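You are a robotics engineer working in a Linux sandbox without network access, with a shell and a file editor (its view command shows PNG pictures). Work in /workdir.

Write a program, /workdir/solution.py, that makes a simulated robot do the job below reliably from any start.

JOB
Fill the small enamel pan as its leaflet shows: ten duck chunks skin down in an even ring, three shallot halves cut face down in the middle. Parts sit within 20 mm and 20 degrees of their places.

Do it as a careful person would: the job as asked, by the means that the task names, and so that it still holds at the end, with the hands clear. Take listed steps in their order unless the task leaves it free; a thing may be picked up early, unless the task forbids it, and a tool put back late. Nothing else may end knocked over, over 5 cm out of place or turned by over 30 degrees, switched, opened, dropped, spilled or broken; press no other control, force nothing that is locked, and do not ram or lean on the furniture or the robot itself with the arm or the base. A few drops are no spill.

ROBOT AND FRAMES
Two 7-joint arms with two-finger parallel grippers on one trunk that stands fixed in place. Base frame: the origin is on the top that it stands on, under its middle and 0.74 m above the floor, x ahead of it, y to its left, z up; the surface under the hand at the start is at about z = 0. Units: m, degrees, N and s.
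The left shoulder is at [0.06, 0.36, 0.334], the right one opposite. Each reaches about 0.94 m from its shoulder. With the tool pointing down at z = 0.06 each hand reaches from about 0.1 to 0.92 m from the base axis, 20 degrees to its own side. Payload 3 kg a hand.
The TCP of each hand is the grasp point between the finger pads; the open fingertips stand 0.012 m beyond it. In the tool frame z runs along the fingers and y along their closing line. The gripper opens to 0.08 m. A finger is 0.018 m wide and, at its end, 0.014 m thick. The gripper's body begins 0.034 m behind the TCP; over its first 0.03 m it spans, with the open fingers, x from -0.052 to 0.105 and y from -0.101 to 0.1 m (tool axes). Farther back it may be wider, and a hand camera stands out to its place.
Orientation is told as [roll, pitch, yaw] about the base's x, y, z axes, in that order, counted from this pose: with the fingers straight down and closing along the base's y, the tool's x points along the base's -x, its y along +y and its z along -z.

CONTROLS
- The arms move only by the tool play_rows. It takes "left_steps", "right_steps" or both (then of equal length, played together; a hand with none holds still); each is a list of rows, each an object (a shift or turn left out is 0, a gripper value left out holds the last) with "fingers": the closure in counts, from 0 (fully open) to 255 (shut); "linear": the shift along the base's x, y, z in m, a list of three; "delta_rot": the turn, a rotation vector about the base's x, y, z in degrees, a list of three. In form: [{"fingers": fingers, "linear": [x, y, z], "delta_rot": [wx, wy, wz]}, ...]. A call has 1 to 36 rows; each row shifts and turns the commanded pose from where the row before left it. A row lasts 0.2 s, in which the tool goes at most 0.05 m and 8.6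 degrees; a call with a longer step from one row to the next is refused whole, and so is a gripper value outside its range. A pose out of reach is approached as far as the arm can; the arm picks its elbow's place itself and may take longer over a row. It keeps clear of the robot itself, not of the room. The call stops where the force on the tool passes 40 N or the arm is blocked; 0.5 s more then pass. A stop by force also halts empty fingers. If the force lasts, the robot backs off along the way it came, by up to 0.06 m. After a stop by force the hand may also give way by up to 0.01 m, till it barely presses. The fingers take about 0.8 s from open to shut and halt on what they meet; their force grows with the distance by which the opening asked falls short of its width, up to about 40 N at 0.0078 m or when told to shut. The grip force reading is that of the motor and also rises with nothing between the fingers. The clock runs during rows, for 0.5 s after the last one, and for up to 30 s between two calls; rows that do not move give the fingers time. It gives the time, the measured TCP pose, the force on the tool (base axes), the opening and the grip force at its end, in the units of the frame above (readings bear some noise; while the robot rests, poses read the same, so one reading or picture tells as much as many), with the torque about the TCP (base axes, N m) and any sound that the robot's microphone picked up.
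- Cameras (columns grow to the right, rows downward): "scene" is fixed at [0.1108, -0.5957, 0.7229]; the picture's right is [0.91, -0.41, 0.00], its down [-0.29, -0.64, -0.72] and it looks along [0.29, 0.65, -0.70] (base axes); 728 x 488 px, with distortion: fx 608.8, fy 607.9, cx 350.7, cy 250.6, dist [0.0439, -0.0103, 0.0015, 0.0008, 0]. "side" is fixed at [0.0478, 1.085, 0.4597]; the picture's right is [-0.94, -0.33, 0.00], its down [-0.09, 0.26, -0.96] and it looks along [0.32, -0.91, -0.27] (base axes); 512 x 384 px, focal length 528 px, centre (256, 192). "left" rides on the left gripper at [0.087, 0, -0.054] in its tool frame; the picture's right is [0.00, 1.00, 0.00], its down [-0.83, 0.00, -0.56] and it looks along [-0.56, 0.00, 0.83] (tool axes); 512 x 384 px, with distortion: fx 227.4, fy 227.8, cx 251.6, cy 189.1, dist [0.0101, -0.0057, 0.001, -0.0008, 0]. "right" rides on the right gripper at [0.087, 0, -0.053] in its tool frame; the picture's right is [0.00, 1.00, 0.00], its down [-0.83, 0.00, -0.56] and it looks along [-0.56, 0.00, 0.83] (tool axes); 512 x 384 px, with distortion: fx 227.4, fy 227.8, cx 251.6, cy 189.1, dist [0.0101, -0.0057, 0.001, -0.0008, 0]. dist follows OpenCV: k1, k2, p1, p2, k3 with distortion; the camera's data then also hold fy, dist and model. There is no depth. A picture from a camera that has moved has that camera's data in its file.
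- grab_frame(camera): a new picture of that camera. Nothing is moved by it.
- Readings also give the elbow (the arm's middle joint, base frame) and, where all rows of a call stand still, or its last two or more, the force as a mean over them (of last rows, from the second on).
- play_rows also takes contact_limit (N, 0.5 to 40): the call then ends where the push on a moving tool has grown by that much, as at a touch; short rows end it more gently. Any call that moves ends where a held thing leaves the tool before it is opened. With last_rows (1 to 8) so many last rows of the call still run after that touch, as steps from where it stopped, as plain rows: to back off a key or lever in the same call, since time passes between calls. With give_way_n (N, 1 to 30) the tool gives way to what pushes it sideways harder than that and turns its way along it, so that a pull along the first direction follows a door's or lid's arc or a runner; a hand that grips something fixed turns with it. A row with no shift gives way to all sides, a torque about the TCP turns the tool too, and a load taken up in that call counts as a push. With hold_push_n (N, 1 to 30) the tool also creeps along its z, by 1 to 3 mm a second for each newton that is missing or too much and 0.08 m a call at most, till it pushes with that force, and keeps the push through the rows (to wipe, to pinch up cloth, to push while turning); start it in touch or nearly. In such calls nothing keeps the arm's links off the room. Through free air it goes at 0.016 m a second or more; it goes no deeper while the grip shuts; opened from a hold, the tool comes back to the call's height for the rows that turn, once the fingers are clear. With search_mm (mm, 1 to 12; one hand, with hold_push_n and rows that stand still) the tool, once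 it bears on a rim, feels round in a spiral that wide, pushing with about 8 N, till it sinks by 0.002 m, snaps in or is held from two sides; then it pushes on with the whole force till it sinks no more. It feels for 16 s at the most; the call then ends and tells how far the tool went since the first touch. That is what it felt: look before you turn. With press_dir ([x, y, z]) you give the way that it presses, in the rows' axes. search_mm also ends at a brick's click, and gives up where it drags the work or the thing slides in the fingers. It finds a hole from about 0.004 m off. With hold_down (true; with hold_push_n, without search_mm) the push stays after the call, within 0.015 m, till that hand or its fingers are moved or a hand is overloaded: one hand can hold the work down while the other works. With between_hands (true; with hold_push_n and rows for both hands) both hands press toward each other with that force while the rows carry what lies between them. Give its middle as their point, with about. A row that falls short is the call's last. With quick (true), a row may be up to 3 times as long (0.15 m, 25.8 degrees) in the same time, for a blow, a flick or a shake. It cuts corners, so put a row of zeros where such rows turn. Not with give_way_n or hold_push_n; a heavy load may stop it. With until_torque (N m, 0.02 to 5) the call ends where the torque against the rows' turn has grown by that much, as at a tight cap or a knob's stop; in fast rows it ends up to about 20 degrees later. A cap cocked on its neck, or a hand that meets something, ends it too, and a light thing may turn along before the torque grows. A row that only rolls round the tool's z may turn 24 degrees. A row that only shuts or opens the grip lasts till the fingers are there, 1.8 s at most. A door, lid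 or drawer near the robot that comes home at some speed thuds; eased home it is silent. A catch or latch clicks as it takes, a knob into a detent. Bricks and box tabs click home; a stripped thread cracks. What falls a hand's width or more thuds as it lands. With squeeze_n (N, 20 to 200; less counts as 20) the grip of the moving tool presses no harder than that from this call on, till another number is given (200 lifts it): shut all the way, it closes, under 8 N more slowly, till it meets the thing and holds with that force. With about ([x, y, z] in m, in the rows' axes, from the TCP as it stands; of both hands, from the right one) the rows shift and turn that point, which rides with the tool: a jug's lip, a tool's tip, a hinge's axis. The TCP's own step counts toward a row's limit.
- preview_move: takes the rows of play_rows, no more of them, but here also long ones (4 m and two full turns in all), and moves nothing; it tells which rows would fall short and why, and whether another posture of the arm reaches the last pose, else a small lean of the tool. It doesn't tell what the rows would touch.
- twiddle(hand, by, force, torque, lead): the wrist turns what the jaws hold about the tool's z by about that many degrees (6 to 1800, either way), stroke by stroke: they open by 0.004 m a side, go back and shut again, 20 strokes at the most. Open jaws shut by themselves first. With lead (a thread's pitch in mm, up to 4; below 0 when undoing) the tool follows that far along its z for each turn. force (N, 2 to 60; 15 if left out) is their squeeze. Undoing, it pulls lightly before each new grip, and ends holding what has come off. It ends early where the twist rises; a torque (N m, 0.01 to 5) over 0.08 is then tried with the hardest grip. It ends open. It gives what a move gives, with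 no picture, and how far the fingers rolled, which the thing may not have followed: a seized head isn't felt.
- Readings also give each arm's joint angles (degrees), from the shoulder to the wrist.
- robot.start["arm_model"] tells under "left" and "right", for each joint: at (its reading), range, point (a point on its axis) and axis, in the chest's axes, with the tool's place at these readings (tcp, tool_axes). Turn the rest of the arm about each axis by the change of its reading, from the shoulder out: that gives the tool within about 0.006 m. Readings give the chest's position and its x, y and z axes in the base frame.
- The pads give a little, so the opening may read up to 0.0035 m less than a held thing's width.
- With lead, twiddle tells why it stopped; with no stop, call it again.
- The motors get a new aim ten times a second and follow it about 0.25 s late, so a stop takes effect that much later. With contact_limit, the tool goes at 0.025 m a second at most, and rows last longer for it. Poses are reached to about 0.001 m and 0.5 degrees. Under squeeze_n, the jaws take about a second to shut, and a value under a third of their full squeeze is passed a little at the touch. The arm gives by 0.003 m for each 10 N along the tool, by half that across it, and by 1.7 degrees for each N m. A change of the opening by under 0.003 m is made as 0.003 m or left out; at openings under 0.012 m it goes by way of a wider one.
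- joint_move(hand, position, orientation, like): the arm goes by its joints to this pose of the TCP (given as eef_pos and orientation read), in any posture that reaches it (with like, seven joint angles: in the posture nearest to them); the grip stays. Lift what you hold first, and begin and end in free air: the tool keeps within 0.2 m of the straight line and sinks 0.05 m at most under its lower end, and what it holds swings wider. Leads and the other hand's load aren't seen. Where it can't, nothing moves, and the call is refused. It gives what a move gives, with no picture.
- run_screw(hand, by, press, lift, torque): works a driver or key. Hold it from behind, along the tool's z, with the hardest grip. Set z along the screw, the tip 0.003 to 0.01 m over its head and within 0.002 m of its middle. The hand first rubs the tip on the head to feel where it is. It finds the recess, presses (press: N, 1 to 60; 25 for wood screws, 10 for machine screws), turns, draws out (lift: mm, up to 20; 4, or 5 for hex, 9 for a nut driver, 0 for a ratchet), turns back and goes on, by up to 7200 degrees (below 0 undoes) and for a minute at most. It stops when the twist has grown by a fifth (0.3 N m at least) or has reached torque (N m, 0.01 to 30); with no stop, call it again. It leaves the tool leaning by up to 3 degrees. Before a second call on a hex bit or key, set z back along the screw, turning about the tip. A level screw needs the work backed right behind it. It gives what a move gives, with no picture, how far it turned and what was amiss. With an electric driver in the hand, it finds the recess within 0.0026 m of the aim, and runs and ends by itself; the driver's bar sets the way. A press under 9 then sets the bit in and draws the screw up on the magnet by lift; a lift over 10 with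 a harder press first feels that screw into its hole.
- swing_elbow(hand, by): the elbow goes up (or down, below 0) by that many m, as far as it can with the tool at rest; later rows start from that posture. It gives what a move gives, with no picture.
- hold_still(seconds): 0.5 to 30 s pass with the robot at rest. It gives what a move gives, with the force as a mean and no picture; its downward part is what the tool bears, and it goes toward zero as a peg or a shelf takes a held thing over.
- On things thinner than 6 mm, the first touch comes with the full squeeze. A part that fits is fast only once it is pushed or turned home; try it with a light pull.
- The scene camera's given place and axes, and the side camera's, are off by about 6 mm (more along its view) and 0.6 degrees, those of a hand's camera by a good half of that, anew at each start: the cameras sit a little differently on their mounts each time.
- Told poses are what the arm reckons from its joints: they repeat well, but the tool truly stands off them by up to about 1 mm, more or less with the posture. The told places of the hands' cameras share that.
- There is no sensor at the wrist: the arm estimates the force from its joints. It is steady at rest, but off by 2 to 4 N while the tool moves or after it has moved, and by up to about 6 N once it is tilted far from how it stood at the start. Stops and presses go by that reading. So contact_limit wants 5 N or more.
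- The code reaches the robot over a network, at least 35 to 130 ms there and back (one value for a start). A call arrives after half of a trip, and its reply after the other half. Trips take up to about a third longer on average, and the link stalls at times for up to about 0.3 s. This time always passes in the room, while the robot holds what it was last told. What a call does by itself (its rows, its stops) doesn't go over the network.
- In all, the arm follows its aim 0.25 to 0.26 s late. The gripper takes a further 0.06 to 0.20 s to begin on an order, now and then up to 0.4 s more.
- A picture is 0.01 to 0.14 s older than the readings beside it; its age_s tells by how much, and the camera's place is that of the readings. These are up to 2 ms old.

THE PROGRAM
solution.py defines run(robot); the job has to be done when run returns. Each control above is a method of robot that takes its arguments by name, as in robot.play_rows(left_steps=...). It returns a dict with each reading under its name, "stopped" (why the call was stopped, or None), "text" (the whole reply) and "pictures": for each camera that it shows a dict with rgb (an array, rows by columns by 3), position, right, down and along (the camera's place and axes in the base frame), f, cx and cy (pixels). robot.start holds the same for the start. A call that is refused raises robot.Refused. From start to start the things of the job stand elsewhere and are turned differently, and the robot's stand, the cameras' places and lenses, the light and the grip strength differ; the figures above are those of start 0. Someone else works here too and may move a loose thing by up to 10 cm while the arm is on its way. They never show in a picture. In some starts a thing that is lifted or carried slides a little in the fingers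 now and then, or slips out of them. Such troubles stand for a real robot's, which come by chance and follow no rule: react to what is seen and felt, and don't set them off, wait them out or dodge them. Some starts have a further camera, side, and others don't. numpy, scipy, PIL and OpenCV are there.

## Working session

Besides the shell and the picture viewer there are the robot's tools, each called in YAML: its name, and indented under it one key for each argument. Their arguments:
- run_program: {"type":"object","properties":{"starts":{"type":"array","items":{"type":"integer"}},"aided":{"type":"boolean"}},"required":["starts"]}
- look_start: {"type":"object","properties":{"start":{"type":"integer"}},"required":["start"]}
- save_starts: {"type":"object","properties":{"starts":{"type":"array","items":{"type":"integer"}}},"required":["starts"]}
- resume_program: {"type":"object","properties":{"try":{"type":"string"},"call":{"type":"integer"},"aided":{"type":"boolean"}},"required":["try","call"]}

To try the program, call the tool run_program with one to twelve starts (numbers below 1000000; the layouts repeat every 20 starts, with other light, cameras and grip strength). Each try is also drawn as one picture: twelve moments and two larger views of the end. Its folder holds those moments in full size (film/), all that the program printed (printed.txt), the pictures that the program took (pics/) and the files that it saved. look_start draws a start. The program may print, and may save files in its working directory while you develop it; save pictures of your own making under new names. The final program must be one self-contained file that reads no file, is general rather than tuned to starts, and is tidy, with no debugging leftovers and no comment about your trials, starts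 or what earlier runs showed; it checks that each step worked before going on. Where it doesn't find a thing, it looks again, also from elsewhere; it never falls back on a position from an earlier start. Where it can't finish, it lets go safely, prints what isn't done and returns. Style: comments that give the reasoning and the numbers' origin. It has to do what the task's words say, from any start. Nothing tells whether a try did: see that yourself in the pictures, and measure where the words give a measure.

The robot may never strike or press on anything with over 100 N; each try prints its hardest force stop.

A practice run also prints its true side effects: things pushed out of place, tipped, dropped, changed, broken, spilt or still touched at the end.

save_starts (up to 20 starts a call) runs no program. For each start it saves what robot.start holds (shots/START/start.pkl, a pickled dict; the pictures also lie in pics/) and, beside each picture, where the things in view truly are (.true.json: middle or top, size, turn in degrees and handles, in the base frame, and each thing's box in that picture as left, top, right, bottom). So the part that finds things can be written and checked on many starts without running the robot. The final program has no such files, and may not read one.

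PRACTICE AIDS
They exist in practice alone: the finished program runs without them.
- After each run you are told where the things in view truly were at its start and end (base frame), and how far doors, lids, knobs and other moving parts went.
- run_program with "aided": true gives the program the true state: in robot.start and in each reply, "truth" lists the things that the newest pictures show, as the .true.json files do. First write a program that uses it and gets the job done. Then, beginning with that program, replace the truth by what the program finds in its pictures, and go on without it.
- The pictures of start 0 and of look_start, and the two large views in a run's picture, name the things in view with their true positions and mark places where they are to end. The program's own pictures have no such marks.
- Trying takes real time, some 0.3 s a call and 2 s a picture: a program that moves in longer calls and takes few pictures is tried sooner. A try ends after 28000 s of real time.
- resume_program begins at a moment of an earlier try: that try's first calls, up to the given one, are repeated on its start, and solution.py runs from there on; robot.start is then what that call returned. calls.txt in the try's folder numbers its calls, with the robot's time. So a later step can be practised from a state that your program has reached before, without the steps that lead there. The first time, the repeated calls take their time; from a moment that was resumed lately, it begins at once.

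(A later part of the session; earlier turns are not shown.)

run_program:
  starts: [0,1,2,4,8,10,11,12,16,18]
  aided: true

```text
start 0: the program ran to its end; ended at 67 s after 49 calls; force stops 0; side effects: none; picture: runs/006_start0/film.png
truly, at the start (base frame, m): small enamel pan middle [0.357, 0.002, 0.022], turned -88.0 degrees; smoked duck chunk middle [0.252, 0.226, 0.022], turned 100.0 degrees; smoked duck chunk middle [0.29, 0.175, 0.022], turned -80.0 degrees; smoked duck chunk middle [0.326, 0.228, 0.022], turned 92.0 degrees; smoked duck chunk middle [0.364, 0.177, 0.022], turned 86.0 degrees; smoked duck chunk middle [0.4, 0.23, 0.022], turned -101.0 degrees; smoked duck chunk middle [0.438, 0.179, 0.022], turned 88.0 degrees; smoked duck chunk middle [0.251, -0.241, 0.022], turned 89.0 degrees; smoked duck chunk middle [0.287, -0.188, 0.022], turned -102.0 degrees; smoked duck chunk middle [0.325, -0.24, 0.022], turned 78.0 degrees; smoked duck chunk middle [0.361, -0.187, 0.022], turned 105.0 degrees; halved shallot middle [0.399, -0.238, 0.02], turned 91.0 degrees; halved shallot middle [0.435, -0.185, 0.02], turned 141.0 degrees; halved shallot middle [0.467, -0.255, 0.02], turned 128.0 degrees; duck pan leaflet middle [0.633, 0.087, 0.133], turned -91.0 degrees; narrow walnut board middle [0.363, 0.203, 0.005], turned -88.0 degrees
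truly, at the end (base frame, m): small enamel pan middle [0.357, 0.002, 0.022], turned -88.0 degrees; smoked duck chunk middle [0.252, 0.226, 0.022], turned 100.0 degrees; smoked duck chunk middle [0.29, 0.175, 0.022], turned -80.0 degrees; smoked duck chunk middle [0.326, 0.228, 0.022], turned 92.0 degrees; smoked duck chunk middle [0.364, 0.177, 0.022], turned 86.0 degrees; smoked duck chunk middle [0.4, 0.23, 0.022], turned -101.0 degrees; smoked duck chunk middle [0.438, 0.179, 0.022], turned 88.0 degrees; smoked duck chunk middle [0.251, -0.241, 0.022], turned 89.0 degrees; smoked duck chunk middle [0.287, -0.188, 0.022], turned -102.0 degrees; smoked duck chunk middle [0.325, -0.24, 0.022], turned 78.0 degrees; smoked duck chunk middle [0.361, -0.187, 0.022], turned 105.0 degrees; halved shallot middle [0.399, -0.238, 0.02], turned 91.0 degrees; halved shallot middle [0.435, -0.185, 0.02], turned 141.0 degrees; halved shallot middle [0.467, -0.255, 0.02], turned 128.0 degrees; vent cap middle [0.231, 0.541, 0.049], turned 90.0 degrees; drip guard middle [0.397, 0.512, 0.019], turned -90.0 degrees
 0.0801 [51.5, 48.2, 23.8, 66.5, -26.4, 98.0, -14.3] None
left -> [ 0.27 -0.15  0.24] -150 25 | [0.2698, -0.1499, 0.2391] [0.1, 25.3, -150.2] [2.2, 1.9, 0.0] 0.0801 [39.6, 13.1, 36.6, 118.8, -36.5, 63.4, -53.8] None
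left -> [ 0.287 -0.188  0.12 ] -150 10 | [0.2859, -0.1881, 0.1202] [-0.5, 9.7, -149.6] [2.2, -1.6, 0.3] 0.0801 [37.5, 31.0, 33.5, 114.4, -36.7, 47.3, -55.0] None
left -> [ 0.361 -0.187  0.12 ] -70 20 | [0.3601, -0.1875, 0.1204] [0.5, 20.0, -70.0] [0.3, -1.1, 1.3] 0.0801 [45.3, 41.3, 20.7, 90.2, -17.0, 71.8, 1.9] None
left -> [ 0.435 -0.185  0.12 ] 0 0 | [0.4356, -0.1845, 0.1206] [-0.2, 0.3, -0.1] [0.8, 0.8, 2.3] 0.0801 [47.9, 35.0, 8.2, 101.3, -6.3, 44.1, 59.0] None
left -> [0.36 0.58 0.42] 30 0 | [0.3606, 0.5797, 0.4203] [0.1, 0.1, 30.0] [-1.0, 0.6, 0.2] 0.0801 [3.5, -40.6, -30.8, 137.4, -19.9, 79.7, 12.9] None
right -> [ 0.42 -0.15  0.25] 0 34 | [0.4203, -0.1491, 0.2497] [0.2, 34.0, 0.1] [0.9, -2.3, 1.2] 0.0801 [16.5, 2.4, 7.6, 126.8, 13.2, 82.6, 18.8] None
right -> [ 0.3  -0.    0.24] 0 34 | [0.2995, -0.0007, 0.2399] [-0.1, 34.0, 0.0] [1.2, -2.2, 0.7] 0.0801 [27.5, 1.0, 19.0, 131.1, 24.6, 74.3, 34.2] None
right -> [0.44 0.05 0.22] 0 20 | [0.4408, 0.0501, 0.2207] [0.0, 20.3, -0.3] [1.8, 0.3, 1.5] 0.0801 [27.9, 18.0, 16.2, 110.8, 9.8, 66.9, 39.2] None
right -> [0.33 0.2  0.22] 0 34 | [0.3297, 0.1999, 0.2197] [0.0, 33.4, 0.2] [0.3, -0.6, 2.0] 0.0801 [37.4, 32.2, 23.0, 93.2, 16.7, 75.5, 52.0] None
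right -> [0.45 0.22 0.22] 20 15 | [0.4504, 0.2194, 0.2202] [0.0, 15.6, 19.9] [-0.4, 0.1, 0.1] 0.0801 [41.6, 43.4, 18.0, 70.9, -3.2, 80.0, 37.2] None
right -> [0.36 0.22 0.2 ] 90 30 | [0.3609, 0.2202, 0.2] [-0.1, 29.7, 90.0] [0.6, -0.1, 1.5] 0.0801 [51.7, 47.7, 23.1, 67.2, -25.9, 97.2, -14.4] None
right -> [0.27 0.15 0.24] 150 25 | [0.2694, 0.1504, 0.2398] [0.3, 25.3, 150.3] [1.7, -1.0, 0.9] 0.0801 [40.5, 13.1, 35.7, 118.5, -36.0, 63.8, -54.3] None
right -> [0.29  0.175 0.12 ] 150 10 | [0.2903, 0.175, 0.1199] [-0.2, 9.7, 149.8] [1.5, -0.7, -0.1] 0.0801 [36.9, 28.9, 32.6, 117.4, -36.4, 44.8, -55.7] None
right -> [0.364 0.177 0.12 ] 70 20 | [0.3642, 0.1772, 0.1195] [0.3, 19.9, 69.9] [0.5, -1.0, -0.2] 0.0801 [44.5, 39.9, 20.2, 92.5, -16.0, 70.5, 0.8] None
right -> [0.438 0.179 0.12 ] 0 0 | [0.4379, 0.1795, 0.1214] [-0.3, 0.3, 0.0] [-0.1, -0.9, 0.1] 0.0801 [48.2, 34.6, 7.5, 101.7, -6.0, 44.4, 58.7] None
right -> [ 0.36 -0.58  0.42] -30 0 | [0.3604, -0.5789, 0.4204] [0.0, 0.2, -30.0] [-0.3, 0.7, 2.3] 0.0801 [4.0, -40.9, -31.1, 137.3, -20.0, 80.0, 13.2] None

start 1: the program ran to its end; ended at 72 s after 49 calls; force stops 0; side effects: none; picture: runs/006_start1/film.png
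truly, at the start (base frame, m): small enamel pan middle [0.36, 0.007, 0.022], turned -90.0 degrees; smoked duck chunk middle [0.237, 0.226, 0.022], turned 100.0 degrees; smoked duck chunk middle [0.275, 0.176, 0.022], turned -80.0 degrees; smoked duck chunk middle [0.311, 0.229, 0.022], turned 92.0 degrees; smoked duck chunk middle [0.349, 0.178, 0.022], turned 86.0 degrees; smoked duck chunk middle [0.385, 0.231, 0.022], turned -101.0 degrees; smoked duck chunk middle [0.423, 0.18, 0.022], turned 89.0 degrees; smoked duck chunk middle [0.249, -0.226, 0.022], turned 87.0 degrees; smoked duck chunk middle [0.286, -0.174, 0.022], turned -103.0 degrees; smoked duck chunk middle [0.323, -0.226, 0.022], turned 77.0 degrees; smoked duck chunk middle [0.36, -0.174, 0.022], turned 104.0 degrees; halved shallot middle [0.397, -0.226, 0.02], turned 90.0 degrees; halved shallot middle [0.434, -0.174, 0.02], turned 140.0 degrees; halved shallot middle [0.422, -0.293, 0.01], turned 99.0 degrees; duck pan leaflet middle [0.635, 0.014, 0.133], turned -89.0 degrees; pasta press leaflet middle [0.619, -0.49, 0.133], turned -90.0 degrees
truly, at the end (base frame, m): small enamel pan middle [0.36, 0.007, 0.022], turned -90.0 degrees; smoked duck chunk middle [0.237, 0.226, 0.022], turned 100.0 degrees; smoked duck chunk middle [0.275, 0.176, 0.022], turned -80.0 degrees; smoked duck chunk middle [0.311, 0.229, 0.022], turned 92.0 degrees; smoked duck chunk middle [0.349, 0.178, 0.022], turned 86.0 degrees; smoked duck chunk middle [0.385, 0.231, 0.022], turned -101.0 degrees; smoked duck chunk middle [0.423, 0.18, 0.022], turned 89.0 degrees; smoked duck chunk middle [0.249, -0.226, 0.022], turned 87.0 degrees; smoked duck chunk middle [0.286, -0.174, 0.022], turned -103.0 degrees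; smoked duck chunk middle [0.323, -0.226, 0.022], turned 77.0 degrees; smoked duck chunk middle [0.36, -0.174, 0.022], turned 104.0 degrees; halved shallot middle [0.397, -0.226, 0.02], turned 90.0 degrees; halved shallot middle [0.434, -0.174, 0.02], turned 140.0 degrees; halved shallot middle [0.422, -0.293, 0.01], turned 99.0 degrees; lid thermometer middle [0.231, 0.581, 0.033], turned -90.0 degrees; vent cap middle [0.231, 0.541, 0.049], turned 90.0 degrees
1 [51.7, 47.7, 23.4, 67.4, -26.1, 97.2, -13.7] None
left -> [ 0.27 -0.15  0.24] -150 25 | [0.2693, -0.1497, 0.2393] [0.1, 25.1, -150.4] [-1.9, -0.9, -1.0] 0.0801 [40.0, 12.8, 36.0, 119.0, -36.1, 63.1, -54.3] None
left -> [ 0.286 -0.174  0.12 ] -150 10 | [0.2856, -0.1744, 0.1204] [-0.3, 10.4, -149.6] [-1.8, 1.0, -1.0] 0.0801 [37.2, 28.9, 32.9, 117.3, -36.7, 45.9, -54.8] None
left -> [ 0.36  -0.174  0.12 ] -70 20 | [0.361, -0.1739, 0.1201] [0.0, 19.7, -70.1] [-1.0, 0.9, -1.1] 0.0801 [44.1, 39.1, 20.7, 93.9, -16.4, 69.8, 1.2] None
left -> [ 0.422 -0.25   0.12 ] 0 0 | [0.4218, -0.251, 0.1202] [0.1, 0.3, 0.1] [-2.8, 1.0, -0.7] 0.0801 [53.0, 43.1, 7.8, 87.0, -6.6, 50.6, 63.1] None
left -> [0.36 0.58 0.42] 30 0 | [0.3599, 0.5806, 0.4198] [0.0, 0.2, 30.1] [-1.3, -0.3, -1.0] 0.0801 [4.5, -41.0, -31.7, 137.3, -20.5, 80.1, 13.4] None
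right -> [ 0.42 -0.15  0.25] 0 34 | [0.4207, -0.1506, 0.25] [-0.2, 33.7, -0.3] [0.7, 1.6, -2.4] 0.0801 [12.9, 2.3, 11.2, 126.9, 12.9, 82.4, 19.2] None
right -> [ 0.3  -0.    0.24] 0 34 | [0.3009, 0.0004, 0.2402] [0.2, 34.1, 0.2] [0.0, 0.7, -1.0] 0.0801 [24.1, 1.3, 22.3, 130.8, 24.5, 74.3, 34.1] None
right -> [0.44 0.05 0.22] 0 20 | [0.4402, 0.0497, 0.2201] [-0.1, 20.0, -0.2] [-0.9, 1.6, -2.0] 0.0801 [25.1, 18.0, 19.3, 111.2, 8.7, 66.4, 39.9] None
right -> [0.33 0.2  0.22] 0 34 | [0.3296, 0.2005, 0.2204] [0.0, 33.9, 0.1] [2.0, 0.6, -0.3] 0.0801 [35.2, 33.0, 25.7, 92.8, 15.5, 75.7, 52.9] None
right -> [0.45 0.22 0.22] 20 15 | [0.4504, 0.221, 0.2193] [-0.1, 15.2, 20.3] [-1.6, 0.2, -0.7] 0.0801 [40.2, 43.8, 20.3, 71.0, -5.1, 79.6, 37.8] None
right -> [0.36 0.22 0.2 ] 90 30 | [0.3604, 0.2202, 0.2007] [0.3, 29.8, 90.2] [2.6, 0.2, -0.9] 0.0801 [50.5, 48.3, 25.2, 66.9, -27.0, 97.9, -14.0] None
right -> [0.27 0.15 0.24] 150 25 | [0.2698, 0.1494, 0.24] [-0.4, 25.1, 149.7] [1.2, -0.1, -0.1] 0.0801 [37.9, 13.1, 38.2, 119.0, -36.5, 63.4, -53.4] None
right -> [0.275 0.176 0.12 ] 150 10 | [0.2751, 0.1754, 0.1198] [0.3, 9.8, 149.8] [0.0, 0.2, -1.8] 0.0801 [35.8, 29.2, 35.2, 117.8, -37.6, 46.0, -53.6] None
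right -> [0.349 0.178 0.12 ] 70 20 | [0.3487, 0.1782, 0.12] [0.0, 20.0, 70.0] [0.2, 0.1, -0.6] 0.0801 [43.6, 39.4, 22.6, 94.1, -17.2, 70.2, 2.9] None
right -> [0.423 0.18  0.12 ] 0 0 | [0.4227, 0.18, 0.1206] [-0.1, 0.2, -0.2] [1.0, 0.8, -0.8] 0.0801 [47.3, 33.5, 9.5, 104.0, -7.5, 43.3, 60.9] None
right -> [ 0.36 -0.58  0.42] -30 0 | [0.3594, -0.5803, 0.4196] [-0.2, -0.1, -30.0] [1.6, 0.0, -0.4] 0.0801 [1.0, -40.1, -29.1, 137.8, -18.8, 79.0, 11.6] None

start 2: the program ran to its end; ended at 69 s after 49 calls; force stops 0; side effects: none; picture: runs/006_start2/film.png
truly, at the start (base frame, m): small enamel pan middle [0.316, 0.106, 0.022], turned -90.0 degrees; smoked duck chunk middle [0.232, 0.333, 0.022], turned 97.0 degrees; smoked duck chunk middle [0.267, 0.28, 0.022], turned -83.0 degrees; smoked duck chunk middle [0.306, 0.331, 0.022], turned 89.0 degrees; smoked duck chunk middle [0.341, 0.278, 0.022], turned 82.0 degrees; smoked duck chunk middle [0.38, 0.329, 0.022], turned -104.0 degrees; smoked duck chunk middle [0.415, 0.276, 0.022], turned 85.0 degrees; smoked duck chunk middle [0.251, -0.114, 0.022], turned 85.0 degrees; smoked duck chunk middle [0.29, -0.064, 0.022], turned -105.0 degrees; smoked duck chunk middle [0.325, -0.117, 0.022], turned 75.0 degrees; smoked duck chunk middle [0.364, -0.066, 0.022], turned 102.0 degrees; halved shallot middle [0.399, -0.119, 0.02], turned 88.0 degrees; halved shallot middle [0.438, -0.069, 0.02], turned 138.0 degrees; halved shallot middle [0.391, -0.19, 0.01], turned 166.0 degrees; duck pan leaflet middle [0.633, 0.058, 0.133], turned -92.0 degrees; wire smoker grid middle [0.397, 0.462, 0.015], turned -90.0 degrees
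truly, at the end (base frame, m): small enamel pan middle [0.316, 0.106, 0.022], turned -90.0 degrees; smoked duck chunk middle [0.232, 0.333, 0.022], turned 97.0 degrees; smoked duck chunk middle [0.267, 0.28, 0.022], turned -83.0 degrees; smoked duck chunk middle [0.306, 0.331, 0.022], turned 89.0 degrees; smoked duck chunk middle [0.341, 0.278, 0.022], turned 82.0 degrees; smoked duck chunk middle [0.38, 0.329, 0.022], turned -104.0 degrees; smoked duck chunk middle [0.415, 0.276, 0.022], turned 85.0 degrees; smoked duck chunk middle [0.251, -0.114, 0.022], turned 85.0 degrees; smoked duck chunk middle [0.29, -0.064, 0.022], turned -105.0 degrees; smoked duck chunk middle [0.325, -0.117, 0.022], turned 75.0 degrees; smoked duck chunk middle [0.364, -0.066, 0.022], turned 102.0 degrees; halved shallot middle [0.399, -0.119, 0.02], turned 88.0 degrees; halved shallot middle [0.438, -0.069, 0.02], turned 138.0 degrees; halved shallot middle [0.391, -0.19, 0.01], turned 166.0 degrees; vent cap middle [0.231, 0.641, 0.049], turned 90.0 degrees; drip guard middle [0.397, 0.612, 0.019], turned -90.0 degrees
0.3, 29.8, -90.3] [1.2, -0.1, -0.9] 0.08 [44.9, 50.7, 34.9, 66.7, -33.5, 99.9, -11.0] None
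left -> [ 0.27 -0.15  0.24] -150 25 | [0.2704, -0.1497, 0.2399] [0.3, 25.2, -150.1] [0.5, 0.2, -0.8] 0.08 [25.8, 16.3, 51.5, 118.4, -41.1, 65.9, -51.0] None
left -> [ 0.29  -0.064  0.12 ] -150 10 | [0.2895, -0.064, 0.1207] [-0.5, 9.7, -149.9] [0.0, 0.5, 0.3] 0.08 [13.7, 17.9, 47.8, 137.8, -39.8, 37.4, -56.2] None
left -> [ 0.364 -0.066  0.12 ] -70 20 | [0.3641, -0.0666, 0.1191] [0.2, 20.0, -69.8] [0.1, 0.4, -1.7] 0.08 [23.1, 28.8, 34.6, 116.2, -23.3, 62.1, 2.2] None
left -> [ 0.399 -0.119  0.12 ] 0 0 | [0.3994, -0.1189, 0.1202] [0.2, 0.0, 0.0] [0.2, 0.9, -1.1] 0.08 [33.2, 26.2, 21.6, 118.9, -15.6, 37.6, 65.2] None
left -> [0.36 0.58 0.42] 30 0 | [0.3596, 0.5804, 0.42] [0.1, 0.4, 30.1] [0.5, -0.3, -1.4] 0.08 [-11.2, -36.2, -20.0, 137.7, -12.0, 77.5, 5.2] None
right -> [ 0.42 -0.15  0.25] 0 34 | [0.4205, -0.1501, 0.2495] [0.0, 34.1, -0.1] [-0.8, 1.1, 0.5] 0.08 [25.9, 2.5, -1.9, 126.7, 13.4, 82.8, 18.6] None
right -> [ 0.3  -0.    0.24] 0 34 | [0.2996, 0.0, 0.2396] [-0.2, 34.1, -0.2] [-0.6, 1.3, 0.0] 0.08 [36.6, 1.1, 9.9, 131.0, 24.7, 74.3, 34.3] None
right -> [0.44 0.05 0.22] 0 20 | [0.4407, 0.0493, 0.2202] [0.3, 19.8, 0.3] [-1.2, -0.7, 0.1] 0.08 [35.7, 17.2, 7.8, 111.3, 12.4, 66.6, 36.8] None
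right -> [0.33 0.2  0.22] 0 34 | [0.33, 0.1998, 0.2207] [-0.4, 33.7, -0.1] [-0.6, 2.1, -0.1] 0.08 [45.5, 31.1, 13.0, 92.4, 21.7, 77.5, 49.3] None
right -> [0.45 0.22 0.22] 20 15 | [0.4502, 0.2199, 0.2207] [0.2, 15.5, 20.3] [-1.2, 0.9, 0.4] 0.08 [47.4, 42.3, 9.3, 71.1, 2.8, 79.7, 33.9] None
right -> [0.36 0.22 0.2 ] 90 30 | [0.3602, 0.22, 0.1992] [-0.1, 29.7, 90.0] [-0.7, 0.5, 0.3] 0.08 [56.3, 46.3, 15.6, 68.0, -21.1, 95.6, -16.7] None
right -> [0.27 0.15 0.24] 150 25 | [0.2701, 0.1501, 0.2392] [-0.3, 25.3, 149.7] [-0.5, 0.9, -0.8] 0.08 [49.2, 11.8, 26.3, 119.0, -33.9, 62.1, -55.1] None
right -> [0.267 0.28  0.12 ] 150 10 | [0.267, 0.2801, 0.12] [0.6, 9.8, 149.8] [-1.6, -0.7, 0.9] 0.08 [52.5, 41.3, 25.7, 93.9, -32.3, 55.2, -56.5] None
right -> [0.341 0.278 0.12 ] 70 20 | [0.3411, 0.2772, 0.1199] [-0.1, 20.0, 70.0] [-1.7, 1.6, 0.2] 0.08 [56.8, 56.0, 16.2, 62.5, -14.1, 83.4, 2.6] None
right -> [0.415 0.276 0.12 ] 0 0 | [0.4145, 0.2766, 0.119] [-0.2, -0.1, -0.1] [-0.4, 1.2, 0.3] 0.08 [57.8, 46.3, 4.1, 80.9, -4.0, 53.0, 63.2] None
right -> [ 0.36 -0.58  0.42] -30 0 | [0.3604, -0.5802, 0.4195] [-0.1, 0.2, -29.5] [-1.7, 1.0, -0.3] 0.08 [9.5, -43.0, -35.0, 137.0, -23.3, 81.4, 15.7] None

start 4: the program ran to its end; ended at 70 s after 49 calls; force stops 0; side effects: none; picture: runs/006_start4/film.png
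truly, at the start (base frame, m): small enamel pan middle [0.362, -0.008, 0.022], turned -89.0 degrees; smoked duck chunk middle [0.175, 0.211, 0.022], turned 103.0 degrees; smoked duck chunk middle [0.216, 0.162, 0.022], turned -77.0 degrees; smoked duck chunk middle [0.249, 0.217, 0.022], turned 95.0 degrees; smoked duck chunk middle [0.29, 0.168, 0.022], turned 89.0 degrees; smoked duck chunk middle [0.322, 0.223, 0.022], turned -98.0 degrees; smoked duck chunk middle [0.363, 0.174, 0.022], turned 91.0 degrees; smoked duck chunk middle [0.249, -0.226, 0.022], turned 87.0 degrees; smoked duck chunk middle [0.286, -0.174, 0.022], turned -103.0 degrees; smoked duck chunk middle [0.323, -0.226, 0.022], turned 77.0 degrees; smoked duck chunk middle [0.36, -0.174, 0.022], turned 104.0 degrees; halved shallot middle [0.397, -0.226, 0.02], turned 90.0 degrees; halved shallot middle [0.434, -0.174, 0.02], turned 140.0 degrees; halved shallot middle [0.466, -0.295, 0.01], turned 90.0 degrees; press barrel middle [0.435, -0.36, 0.038], turned -90.0 degrees; narrow walnut board middle [0.36, -0.2, 0.005], turned -90.0 degrees
truly, at the end (base frame, m): small enamel pan middle [0.362, -0.008, 0.022], turned -89.0 degrees; smoked duck chunk middle [0.175, 0.211, 0.022], turned 103.0 degrees; smoked duck chunk middle [0.216, 0.162, 0.022], turned -77.0 degrees; smoked duck chunk middle [0.249, 0.217, 0.022], turned 95.0 degrees; smoked duck chunk middle [0.29, 0.168, 0.022], turned 89.0 degrees; smoked duck chunk middle [0.322, 0.223, 0.022], turned -98.0 degrees; smoked duck chunk middle [0.363, 0.174, 0.022], turned 91.0 degrees; smoked duck chunk middle [0.249, -0.226, 0.022], turned 87.0 degrees; smoked duck chunk middle [0.286, -0.174, 0.022], turned -103.0 degrees;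 smoked duck chunk middle [0.323, -0.226, 0.022], turned 77.0 degrees; smoked duck chunk middle [0.36, -0.174, 0.022], turned 104.0 degrees; halved shallot middle [0.397, -0.226, 0.02], turned 90.0 degrees; halved shallot middle [0.434, -0.174, 0.02], turned 140.0 degrees; halved shallot middle [0.466, -0.295, 0.01], turned 90.0 degrees; drip guard middle [0.397, 0.512, 0.019], turned -90.0 degrees; press piston middle [0.255, -0.625, 0.014], turned 90.0 degrees
 [50.5, 47.9, 24.9, 67.5, -26.8, 97.4, -14.0] None
left -> [ 0.27 -0.15  0.24] -150 25 | [0.2698, -0.1496, 0.2397] [-0.1, 25.4, -150.1] [1.2, 0.5, 0.2] 0.0801 [38.5, 13.4, 37.7, 118.6, -36.6, 64.0, -53.7] None
left -> [ 0.286 -0.174  0.12 ] -150 10 | [0.2863, -0.1752, 0.1201] [0.0, 9.7, -150.0] [1.9, -1.1, -0.1] 0.0801 [35.4, 29.3, 34.5, 117.5, -37.5, 45.5, -54.9] None
left -> [ 0.36  -0.174  0.12 ] -70 20 | [0.3596, -0.1735, 0.1199] [-0.1, 20.2, -70.0] [0.3, 1.0, 0.1] 0.0801 [43.3, 39.5, 21.9, 93.5, -17.0, 70.6, 1.7] None
left -> [ 0.434 -0.174  0.12 ] 0 0 | [0.4335, -0.1749, 0.1201] [0.3, 0.0, 0.1] [1.5, 1.5, 0.9] 0.0801 [47.0, 33.8, 8.9, 103.5, -7.4, 43.5, 59.8] None
left -> [0.36 0.58 0.42] 30 0 | [0.3592, 0.5799, 0.4187] [0.2, 0.3, 29.8] [1.2, 0.3, -0.4] 0.0801 [1.3, -39.9, -29.3, 137.7, -18.8, 79.3, 11.5] None
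right -> [ 0.42 -0.15  0.25] 0 34 | [0.42, -0.1487, 0.2497] [-0.2, 33.9, -0.1] [-1.1, -0.9, 0.6] 0.0801 [0.1, 2.7, 24.4, 126.7, 12.4, 82.4, 19.7] None
right -> [ 0.3  -0.    0.24] 0 34 | [0.3006, -0.0002, 0.2401] [-0.2, 33.8, -0.3] [0.0, -1.0, 0.5] 0.0801 [11.7, 1.2, 34.9, 131.1, 24.2, 74.0, 34.8] None
right -> [0.44 0.05 0.22] 0 20 | [0.4402, 0.0492, 0.22] [0.0, 20.4, 0.2] [0.6, -0.3, 0.2] 0.0801 [12.7, 20.2, 32.7, 111.2, 3.9, 66.3, 43.0] None
right -> [0.33 0.2  0.22] 0 34 | [0.3307, 0.1994, 0.2198] [-0.3, 33.9, -0.3] [-0.8, -2.9, 0.7] 0.0801 [26.4, 35.9, 36.7, 93.1, 8.9, 74.7, 57.3] None
right -> [0.45 0.22 0.22] 20 15 | [0.4496, 0.2202, 0.2199] [0.5, 15.2, 20.1] [-2.4, -0.2, -1.7] 0.0801 [33.6, 45.3, 30.1, 71.8, -11.5, 79.5, 41.3] None
right -> [0.36 0.22 0.2 ] 90 30 | [0.3601, 0.2201, 0.2001] [0.0, 29.7, 90.1] [-0.8, 1.2, 1.8] 0.0801 [44.5, 50.9, 35.6, 66.7, -34.2, 99.9, -10.6] None
right -> [0.27 0.15 0.24] 150 25 | [0.27, 0.15, 0.2395] [-0.3, 25.0, 150.0] [-1.2, 1.2, 1.0] 0.0801 [24.9, 16.7, 52.5, 118.4, -41.3, 65.9, -50.7] None
right -> [0.216 0.162 0.12 ] 150 10 | [0.2154, 0.1622, 0.1201] [0.2, 10.3, 150.0] [0.8, -0.1, 0.2] 0.0801 [26.5, 30.9, 49.8, 123.2, -46.3, 49.0, -42.2] None
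right -> [0.29  0.168 0.12 ] 70 20 | [0.2901, 0.1679, 0.1202] [-0.1, 19.9, 70.0] [-2.9, -0.7, 0.7] 0.0801 [35.1, 37.6, 36.0, 103.1, -23.3, 68.1, 12.0] None
right -> [0.363 0.174 0.12 ] 0 0 | [0.364, 0.174, 0.1206] [0.2, 0.0, -0.1] [-1.5, -0.1, -1.6] 0.0801 [38.3, 30.1, 22.8, 112.9, -17.4, 40.2, 71.8] None
right -> [ 0.36 -0.58  0.42] -30 0 | [0.3592, -0.5796, 0.42] [0.1, 0.1, -30.2] [-0.5, 0.6, -0.2] 0.0801 [-11.1, -36.6, -20.1, 138.0, -12.1, 77.3, 5.5] None

start 8: the program ran to its end; ended at 71 s after 49 calls; force stops 0; side effects: none; picture: runs/006_start8/film.png
truly, at the start (base frame, m): small enamel pan middle [0.362, 0.105, 0.022], turned -89.0 degrees; smoked duck chunk middle [0.214, 0.332, 0.022], turned 98.0 degrees; smoked duck chunk middle [0.25, 0.279, 0.022], turned -82.0 degrees; smoked duck chunk middle [0.288, 0.331, 0.022], turned 90.0 degrees; smoked duck chunk middle [0.324, 0.278, 0.022], turned 83.0 degrees; smoked duck chunk middle [0.362, 0.33, 0.022], turned -103.0 degrees; smoked duck chunk middle [0.398, 0.277, 0.022], turned 86.0 degrees; smoked duck chunk middle [0.218, -0.138, 0.022], turned 86.0 degrees; smoked duck chunk middle [0.257, -0.088, 0.022], turned -104.0 degrees; smoked duck chunk middle [0.292, -0.141, 0.022], turned 76.0 degrees; smoked duck chunk middle [0.331, -0.09, 0.022], turned 102.0 degrees; halved shallot middle [0.366, -0.143, 0.02], turned 88.0 degrees; halved shallot middle [0.405, -0.092, 0.02], turned 138.0 degrees; halved shallot middle [0.44, -0.183, 0.016], turned 82.0 degrees; duck pan leaflet middle [0.631, 0.071, 0.133], turned -92.0 degrees; pasta press leaflet middle [0.619, -0.39, 0.133], turned -90.0 degrees
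truly, at the end (base frame, m): small enamel pan middle [0.362, 0.105, 0.022], turned -89.0 degrees; smoked duck chunk middle [0.214, 0.332, 0.022], turned 98.0 degrees; smoked duck chunk middle [0.25, 0.279, 0.022], turned -82.0 degrees; smoked duck chunk middle [0.288, 0.331, 0.022], turned 90.0 degrees; smoked duck chunk middle [0.324, 0.278, 0.022], turned 83.0 degrees; smoked duck chunk middle [0.362, 0.33, 0.022], turned -103.0 degrees; smoked duck chunk middle [0.398, 0.277, 0.022], turned 86.0 degrees; smoked duck chunk middle [0.218, -0.138, 0.022], turned 86.0 degrees; smoked duck chunk middle [0.257, -0.088, 0.022], turned -104.0 degrees; smoked duck chunk middle [0.292, -0.141, 0.022], turned 76.0 degrees; smoked duck chunk middle [0.331, -0.09, 0.022], turned 102.0 degrees; halved shallot middle [0.366, -0.143, 0.02], turned 88.0 degrees; halved shallot middle [0.405, -0.092, 0.02], turned 138.0 degrees; halved shallot middle [0.44, -0.183, 0.016], turned 82.0 degrees; vent cap middle [0.231, 0.641, 0.049], turned 90.0 degrees; drip guard middle [0.397, 0.612, 0.019], turned -90.0 degrees
9.7] [0.2, -0.3, -0.6] 0.08 [49.8, 48.6, 26.4, 67.0, -28.0, 98.0, -13.2] None
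left -> [ 0.27 -0.15  0.24] -150 25 | [0.2702, -0.1497, 0.2403] [0.0, 24.9, -150.4] [1.1, 0.3, -1.1] 0.08 [36.2, 13.5, 40.0, 118.8, -36.9, 63.7, -53.9] None
left -> [ 0.257 -0.088  0.12 ] -150 10 | [0.2562, -0.0885, 0.1195] [-0.2, 9.9, -150.0] [0.7, -0.4, 0.8] 0.08 [26.9, 17.0, 39.8, 136.5, -35.8, 37.0, -54.3] None
left -> [ 0.331 -0.09   0.12 ] -70 20 | [0.3316, -0.0898, 0.1197] [0.1, 19.9, -69.6] [0.2, 0.5, -1.1] 0.08 [33.7, 27.1, 27.5, 116.0, -17.5, 61.0, 2.4] None
left -> [ 0.405 -0.092  0.12 ] 0 0 | [0.4043, -0.0921, 0.1196] [0.3, 0.1, 0.0] [1.1, 0.4, -0.3] 0.08 [38.1, 22.8, 14.4, 123.1, -9.7, 35.4, 59.4] None
left -> [0.36 0.58 0.42] 30 0 | [0.359, 0.5798, 0.4202] [0.0, -0.3, 29.8] [1.4, 0.2, -0.7] 0.08 [-4.4, -38.7, -25.2, 138.2, -15.8, 77.9, 8.6] None
right -> [ 0.42 -0.15  0.25] 0 34 | [0.4206, -0.1506, 0.2508] [-0.5, 34.1, -0.2] [-0.8, 0.0, 0.6] 0.08 [20.2, 2.5, 4.0, 126.4, 12.8, 83.1, 19.0] None
right -> [ 0.3  -0.    0.24] 0 34 | [0.3003, 0.0001, 0.2397] [0.1, 33.9, 0.1] [-0.1, 0.0, -0.8] 0.08 [31.1, 1.1, 15.5, 131.1, 24.6, 74.1, 34.1] None
right -> [0.44 0.05 0.22] 0 20 | [0.4403, 0.0493, 0.2204] [0.1, 20.2, -0.1] [-0.7, -0.3, 0.6] 0.08 [31.0, 17.5, 12.9, 111.2, 11.0, 66.8, 38.2] None
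right -> [0.33 0.2  0.22] 0 34 | [0.3293, 0.2004, 0.2194] [-0.3, 33.7, -0.3] [-0.9, 0.0, 0.0] 0.08 [41.5, 31.6, 18.0, 92.8, 19.4, 76.4, 50.8] None
right -> [0.45 0.22 0.22] 20 15 | [0.4496, 0.2199, 0.22] [0.4, 15.2, 20.2] [-2.0, -0.2, 0.1] 0.08 [44.4, 42.3, 13.7, 71.9, -0.1, 78.9, 35.5] None
right -> [0.36 0.22 0.2 ] 90 30 | [0.3596, 0.2197, 0.2005] [-0.2, 30.2, 90.2] [-0.8, -0.2, 0.0] 0.08 [54.2, 47.1, 19.3, 67.3, -23.7, 97.0, -15.7] None
right -> [0.27 0.15 0.24] 150 25 | [0.2707, 0.1506, 0.2393] [-0.1, 24.8, 149.8] [-2.0, -1.2, 0.9] 0.08 [44.6, 12.4, 31.0, 118.7, -34.5, 62.6, -54.9] None
right -> [0.25  0.279 0.12 ] 150 10 | [0.2496, 0.279, 0.1198] [0.5, 10.1, 150.1] [-1.0, 0.6, 2.3] 0.08 [50.6, 41.5, 29.5, 95.2, -35.5, 56.0, -53.4] None
right -> [0.324 0.278 0.12 ] 70 20 | [0.3244, 0.2781, 0.1202] [-0.3, 19.7, 69.8] [-2.4, -0.5, 0.4] 0.08 [55.3, 54.7, 19.8, 65.8, -16.5, 82.0, 5.4] None
right -> [0.398 0.277 0.12 ] 0 0 | [0.398, 0.277, 0.1207] [-0.1, 0.1, -0.1] [-1.2, -1.8, 0.8] 0.08 [56.1, 45.0, 7.5, 83.5, -6.6, 52.1, 65.7] None
right -> [ 0.36 -0.58  0.42] -30 0 | [0.3594, -0.5794, 0.4197] [0.2, 0.1, -30.0] [-1.6, -0.3, -0.1] 0.08 [6.1, -41.9, -32.7, 137.4, -21.3, 80.4, 14.2] None

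start 10: the program ran to its end; ended at 72 s after 49 calls; force stops 0; side effects: none; picture: runs/006_start10/film.png
truly, at the start (base frame, m): small enamel pan middle [0.308, 0.1, 0.022], turned -91.0 degrees; smoked duck chunk middle [0.182, 0.318, 0.022], turned 98.0 degrees; smoked duck chunk middle [0.219, 0.266, 0.022], turned -82.0 degrees; smoked duck chunk middle [0.256, 0.318, 0.022], turned 90.0 degrees; smoked duck chunk middle [0.293, 0.266, 0.022], turned 84.0 degrees; smoked duck chunk middle [0.33, 0.318, 0.022], turned -103.0 degrees; smoked duck chunk middle [0.367, 0.265, 0.022], turned 87.0 degrees; smoked duck chunk middle [0.122, -0.131, 0.022], turned 89.0 degrees; smoked duck chunk middle [0.157, -0.078, 0.022], turned -101.0 degrees; smoked duck chunk middle [0.195, -0.129, 0.022], turned 79.0 degrees; smoked duck chunk middle [0.231, -0.076, 0.022], turned 106.0 degrees; halved shallot middle [0.269, -0.126, 0.02], turned 92.0 degrees; halved shallot middle [0.305, -0.073, 0.02], turned 142.0 degrees; halved shallot middle [0.368, -0.119, 0.02], turned -40.0 degrees; duck pan leaflet middle [0.584, 0.102, 0.133], turned -88.0 degrees; wire smoker grid middle [0.347, 0.462, 0.015], turned -90.0 degrees
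truly, at the end (base frame, m): small enamel pan middle [0.308, 0.1, 0.022], turned -91.0 degrees; smoked duck chunk middle [0.182, 0.318, 0.022], turned 98.0 degrees; smoked duck chunk middle [0.219, 0.266, 0.022], turned -82.0 degrees; smoked duck chunk middle [0.256, 0.318, 0.022], turned 90.0 degrees; smoked duck chunk middle [0.293, 0.266, 0.022], turned 84.0 degrees; smoked duck chunk middle [0.33, 0.318, 0.022], turned -103.0 degrees; smoked duck chunk middle [0.367, 0.265, 0.022], turned 87.0 degrees; smoked duck chunk middle [0.122, -0.131, 0.022], turned 89.0 degrees; smoked duck chunk middle [0.157, -0.078, 0.022], turned -101.0 degrees; smoked duck chunk middle [0.195, -0.129, 0.022], turned 79.0 degrees; smoked duck chunk middle [0.231, -0.076, 0.022], turned 106.0 degrees; halved shallot middle [0.269, -0.126, 0.02], turned 92.0 degrees; halved shallot middle [0.305, -0.073, 0.02], turned 142.0 degrees; halved shallot middle [0.368, -0.119, 0.02], turned -40.0 degrees; drip guard middle [0.347, 0.612, 0.019], turned -90.0 degrees; vent cap middle [0.181, 0.641, 0.049], turned 90.0 degrees
 49.9, 31.1, 66.6, -31.3, 99.2, -12.2] None
left -> [ 0.27 -0.15  0.24] -150 25 | [0.2704, -0.1496, 0.2392] [0.2, 25.1, -149.8] [-1.5, 0.3, 1.1] 0.0801 [28.2, 15.7, 48.8, 118.5, -40.0, 65.3, -51.3] None
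left -> [ 0.157 -0.078  0.12 ] -150 10 | [0.1559, -0.0783, 0.1205] [0.1, 10.0, -150.1] [0.0, 0.9, 1.3] 0.0801 [25.6, 13.5, 51.7, 143.2, -35.2, 36.7, -43.2] None
left -> [ 0.231 -0.076  0.12 ] -70 20 | [0.232, -0.0763, 0.1199] [-0.2, 20.1, -69.5] [-2.2, 1.5, 1.1] 0.0801 [30.3, 21.5, 38.3, 127.9, -15.8, 56.6, 10.7] None
left -> [ 0.305 -0.073  0.12 ] 0 0 | [0.3048, -0.0736, 0.1205] [0.0, -0.4, -0.4] [-1.6, -0.6, 0.3] 0.0801 [35.0, 14.3, 24.3, 137.9, -12.7, 29.4, 69.4] None
left -> [0.36 0.58 0.42] 30 0 | [0.3598, 0.5788, 0.4197] [0.3, 0.0, 30.2] [-1.7, -0.1, 0.7] 0.0801 [-10.1, -36.9, -20.6, 138.2, -12.9, 77.3, 6.3] None
right -> [ 0.42 -0.15  0.25] 0 34 | [0.4196, -0.1497, 0.2496] [-0.1, 33.8, -0.3] [0.2, -1.5, -0.5] 0.0801 [27.0, 2.2, -2.9, 127.0, 13.4, 82.5, 18.8] None
right -> [ 0.3  -0.    0.24] 0 34 | [0.2997, -0.0001, 0.2405] [-0.3, 33.8, -0.4] [1.0, -1.0, -1.1] 0.0801 [37.6, 0.9, 9.0, 131.1, 24.6, 74.3, 34.6] None
right -> [0.44 0.05 0.22] 0 20 | [0.4406, 0.0502, 0.2199] [-0.1, 20.4, 0.1] [-0.9, -1.4, -1.2] 0.0801 [36.7, 17.6, 6.8, 110.6, 12.7, 67.5, 36.9] None
right -> [0.33 0.2  0.22] 0 34 | [0.3297, 0.2, 0.2201] [0.1, 33.6, 0.2] [2.4, -1.0, -1.1] 0.0801 [46.4, 30.8, 12.0, 92.9, 22.4, 77.0, 48.5] None
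right -> [0.45 0.22 0.22] 20 15 | [0.4505, 0.2192, 0.22] [0.1, 15.1, 20.2] [-0.6, -0.5, -1.2] 0.0801 [48.1, 41.9, 8.2, 71.6, 3.2, 79.2, 33.7] None
right -> [0.36 0.22 0.2 ] 90 30 | [0.3595, 0.221, 0.2] [0.1, 30.1, 89.9] [4.1, 1.4, -0.4] 0.0801 [57.2, 46.9, 14.6, 66.7, -20.5, 96.5, -17.0] None
right -> [0.27 0.15 0.24] 150 25 | [0.2704, 0.1492, 0.2391] [-0.1, 25.1, 150.0] [1.3, 1.2, -0.5] 0.0801 [50.1, 11.6, 25.2, 119.2, -33.5, 61.8, -55.7] None
right -> [0.219 0.266 0.12 ] 150 10 | [0.2188, 0.2672, 0.1204] [0.0, 10.1, 149.7] [0.8, -0.6, 0.7] 0.0801 [38.1, 46.0, 47.2, 99.1, -49.5, 60.8, -42.9] None
right -> [0.293 0.266 0.12 ] 70 20 | [0.2919, 0.2657, 0.1201] [-0.1, 19.8, 70.3] [1.4, -0.7, 0.8] 0.0801 [39.1, 58.6, 46.6, 74.0, -36.7, 84.0, 17.5] None
right -> [0.367 0.265 0.12 ] 0 0 | [0.3673, 0.2645, 0.1203] [0.4, 0.1, -0.2] [-1.0, -0.3, -0.7] 0.0801 [33.2, 47.8, 37.7, 90.4, -33.9, 53.5, 82.6] None
right -> [ 0.36 -0.58  0.42] -30 0 | [0.3598, -0.5799, 0.4206] [-0.1, -0.1, -29.7] [1.0, 1.5, 0.6] 0.0801 [-32.4, -34.2, -3.1, 138.4, -1.9, 75.7, -4.8] None

start 11: the program ran to its end; ended at 68 s after 49 calls; force stops 0; side effects: none; picture: runs/006_start11/film.png
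truly, at the start (base frame, m): small enamel pan middle [0.31, 0.0, 0.022], turned -90.0 degrees; smoked duck chunk middle [0.18, 0.228, 0.022], turned 97.0 degrees; smoked duck chunk middle [0.215, 0.175, 0.022], turned -83.0 degrees; smoked duck chunk middle [0.254, 0.226, 0.022], turned 89.0 degrees; smoked duck chunk middle [0.289, 0.173, 0.022], turned 82.0 degrees; smoked duck chunk middle [0.328, 0.224, 0.022], turned -104.0 degrees; smoked duck chunk middle [0.363, 0.171, 0.022], turned 85.0 degrees; smoked duck chunk middle [0.199, -0.22, 0.022], turned 86.0 degrees; smoked duck chunk middle [0.237, -0.169, 0.022], turned -104.0 degrees; smoked duck chunk middle [0.272, -0.222, 0.022], turned 76.0 degrees; smoked duck chunk middle [0.311, -0.171, 0.022], turned 103.0 degrees; halved shallot middle [0.329, -0.234, 0.02], turned 31.0 degrees; halved shallot middle [0.385, -0.172, 0.02], turned 139.0 degrees; halved shallot middle [0.414, -0.282, 0.01], turned -46.0 degrees; duck pan leaflet middle [0.584, -0.04, 0.133], turned -91.0 degrees; press barrel middle [0.385, -0.36, 0.038], turned -90.0 degrees
truly, at the end (base frame, m): small enamel pan middle [0.31, 0.0, 0.022], turned -90.0 degrees; smoked duck chunk middle [0.18, 0.228, 0.022], turned 97.0 degrees; smoked duck chunk middle [0.215, 0.175, 0.022], turned -83.0 degrees; smoked duck chunk middle [0.254, 0.226, 0.022], turned 89.0 degrees; smoked duck chunk middle [0.289, 0.173, 0.022], turned 82.0 degrees; smoked duck chunk middle [0.328, 0.224, 0.022], turned -104.0 degrees; smoked duck chunk middle [0.363, 0.171, 0.022], turned 85.0 degrees; smoked duck chunk middle [0.199, -0.22, 0.022], turned 86.0 degrees; smoked duck chunk middle [0.237, -0.169, 0.022], turned -104.0 degrees; smoked duck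 chunk middle [0.272, -0.222, 0.022], turned 76.0 degrees; smoked duck chunk middle [0.311, -0.171, 0.022], turned 103.0 degrees; halved shallot middle [0.329, -0.234, 0.02], turned 31.0 degrees; halved shallot middle [0.385, -0.172, 0.02], turned 139.0 degrees; halved shallot middle [0.414, -0.282, 0.01], turned -46.0 degrees; duck smoker leaflet middle [0.579, 0.6, 0.133], turned -90.0 degrees; pasta press leaflet middle [0.569, -0.49, 0.133], turned -90.0 degrees
, 48.5, 26.0, 66.8, -27.8, 98.0, -13.5] None
left -> [ 0.27 -0.15  0.24] -150 25 | [0.2696, -0.15, 0.2393] [-0.1, 25.1, -150.1] [-0.2, -0.2, 0.1] 0.0802 [36.8, 13.7, 39.4, 118.6, -36.9, 63.9, -53.5] None
left -> [ 0.237 -0.169  0.12 ] -150 10 | [0.2368, -0.1695, 0.1202] [-0.1, 10.0, -149.9] [-0.1, -0.9, 0.2] 0.0802 [34.9, 27.8, 39.1, 121.5, -39.3, 45.7, -48.6] None
left -> [ 0.311 -0.171  0.12 ] -70 20 | [0.3103, -0.1702, 0.1201] [0.2, 20.0, -69.9] [0.3, 0.1, 0.4] 0.0802 [42.0, 36.4, 26.6, 100.7, -18.1, 67.8, 6.8] None
left -> [ 0.385 -0.172  0.12 ] 0 0 | [0.3857, -0.1723, 0.1207] [0.0, 0.0, -0.1] [-0.2, -0.2, -0.6] 0.0802 [46.2, 30.0, 12.9, 110.7, -9.9, 40.3, 64.9] None
left -> [0.36 0.58 0.42] 30 0 | [0.3588, 0.5799, 0.4204] [-0.1, 0.1, 30.1] [0.3, -0.8, -0.2] 0.0802 [-0.5, -39.6, -28.1, 137.7, -17.7, 79.1, 10.7] None
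right -> [ 0.42 -0.15  0.25] 0 34 | [0.4208, -0.1499, 0.2505] [-0.2, 34.1, -0.1] [1.4, 0.1, 0.3] 0.0802 [13.3, 2.6, 11.0, 126.4, 12.8, 82.9, 19.1] None
right -> [ 0.3  -0.    0.24] 0 34 | [0.2999, -0.0004, 0.2398] [-0.3, 34.0, -0.2] [0.3, 0.3, 0.1] 0.0802 [24.4, 1.2, 22.1, 131.0, 24.4, 74.3, 34.5] None
right -> [0.44 0.05 0.22] 0 20 | [0.4406, 0.0501, 0.2192] [-0.1, 20.0, -0.3] [-0.1, -0.5, 0.8] 0.0802 [25.5, 18.2, 18.9, 111.1, 8.7, 66.4, 40.0] None
right -> [0.33 0.2  0.22] 0 34 | [0.3294, 0.1999, 0.22] [0.4, 34.1, 0.2] [1.0, -0.4, -1.0] 0.0802 [35.2, 32.7, 25.5, 93.3, 16.0, 75.3, 52.5] None
right -> [0.45 0.22 0.22] 20 15 | [0.45, 0.2194, 0.2209] [0.1, 14.8, 20.3] [-0.1, 0.2, 0.6] 0.0802 [40.2, 43.0, 20.1, 72.0, -4.9, 78.9, 37.8] None
right -> [0.36 0.22 0.2 ] 90 30 | [0.3602, 0.2209, 0.1996] [-0.2, 30.0, 90.0] [1.8, 1.0, 0.3] 0.0802 [50.9, 48.4, 24.8, 66.7, -27.2, 97.9, -13.9] None
right -> [0.27 0.15 0.24] 150 25 | [0.2704, 0.1492, 0.2399] [0.0, 25.4, 149.8] [0.9, 0.2, -0.9] 0.0802 [38.3, 13.3, 37.8, 118.7, -36.7, 63.9, -53.5] None
right -> [0.215 0.175 0.12 ] 150 10 | [0.2137, 0.1759, 0.1195] [0.0, 9.8, 149.9] [-0.2, -1.2, -0.1] 0.0802 [39.4, 27.0, 36.9, 121.7, -37.3, 45.0, -47.6] None
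right -> [0.289 0.173 0.12 ] 70 20 | [0.289, 0.1731, 0.1197] [0.1, 19.8, 70.1] [1.4, 1.5, 1.0] 0.0802 [44.9, 34.9, 24.9, 102.6, -15.8, 66.3, 7.2] None
right -> [0.363 0.171 0.12 ] 0 0 | [0.3638, 0.1704, 0.1197] [-0.1, 0.3, -0.3] [0.0, -0.2, -0.3] 0.0802 [49.3, 28.2, 11.1, 113.5, -7.9, 39.2, 65.6] None
right -> [ 0.36 -0.58  0.42] -30 0 | [0.3605, -0.5802, 0.4193] [0.2, 0.1, -30.0] [0.0, 0.8, 0.1] 0.0802 [2.6, -40.3, -30.4, 137.4, -19.2, 79.4, 12.2] None

start 12: the program ran to its end; ended at 68 s after 49 calls; force stops 0; side effects: none; picture: runs/006_start12/film.png
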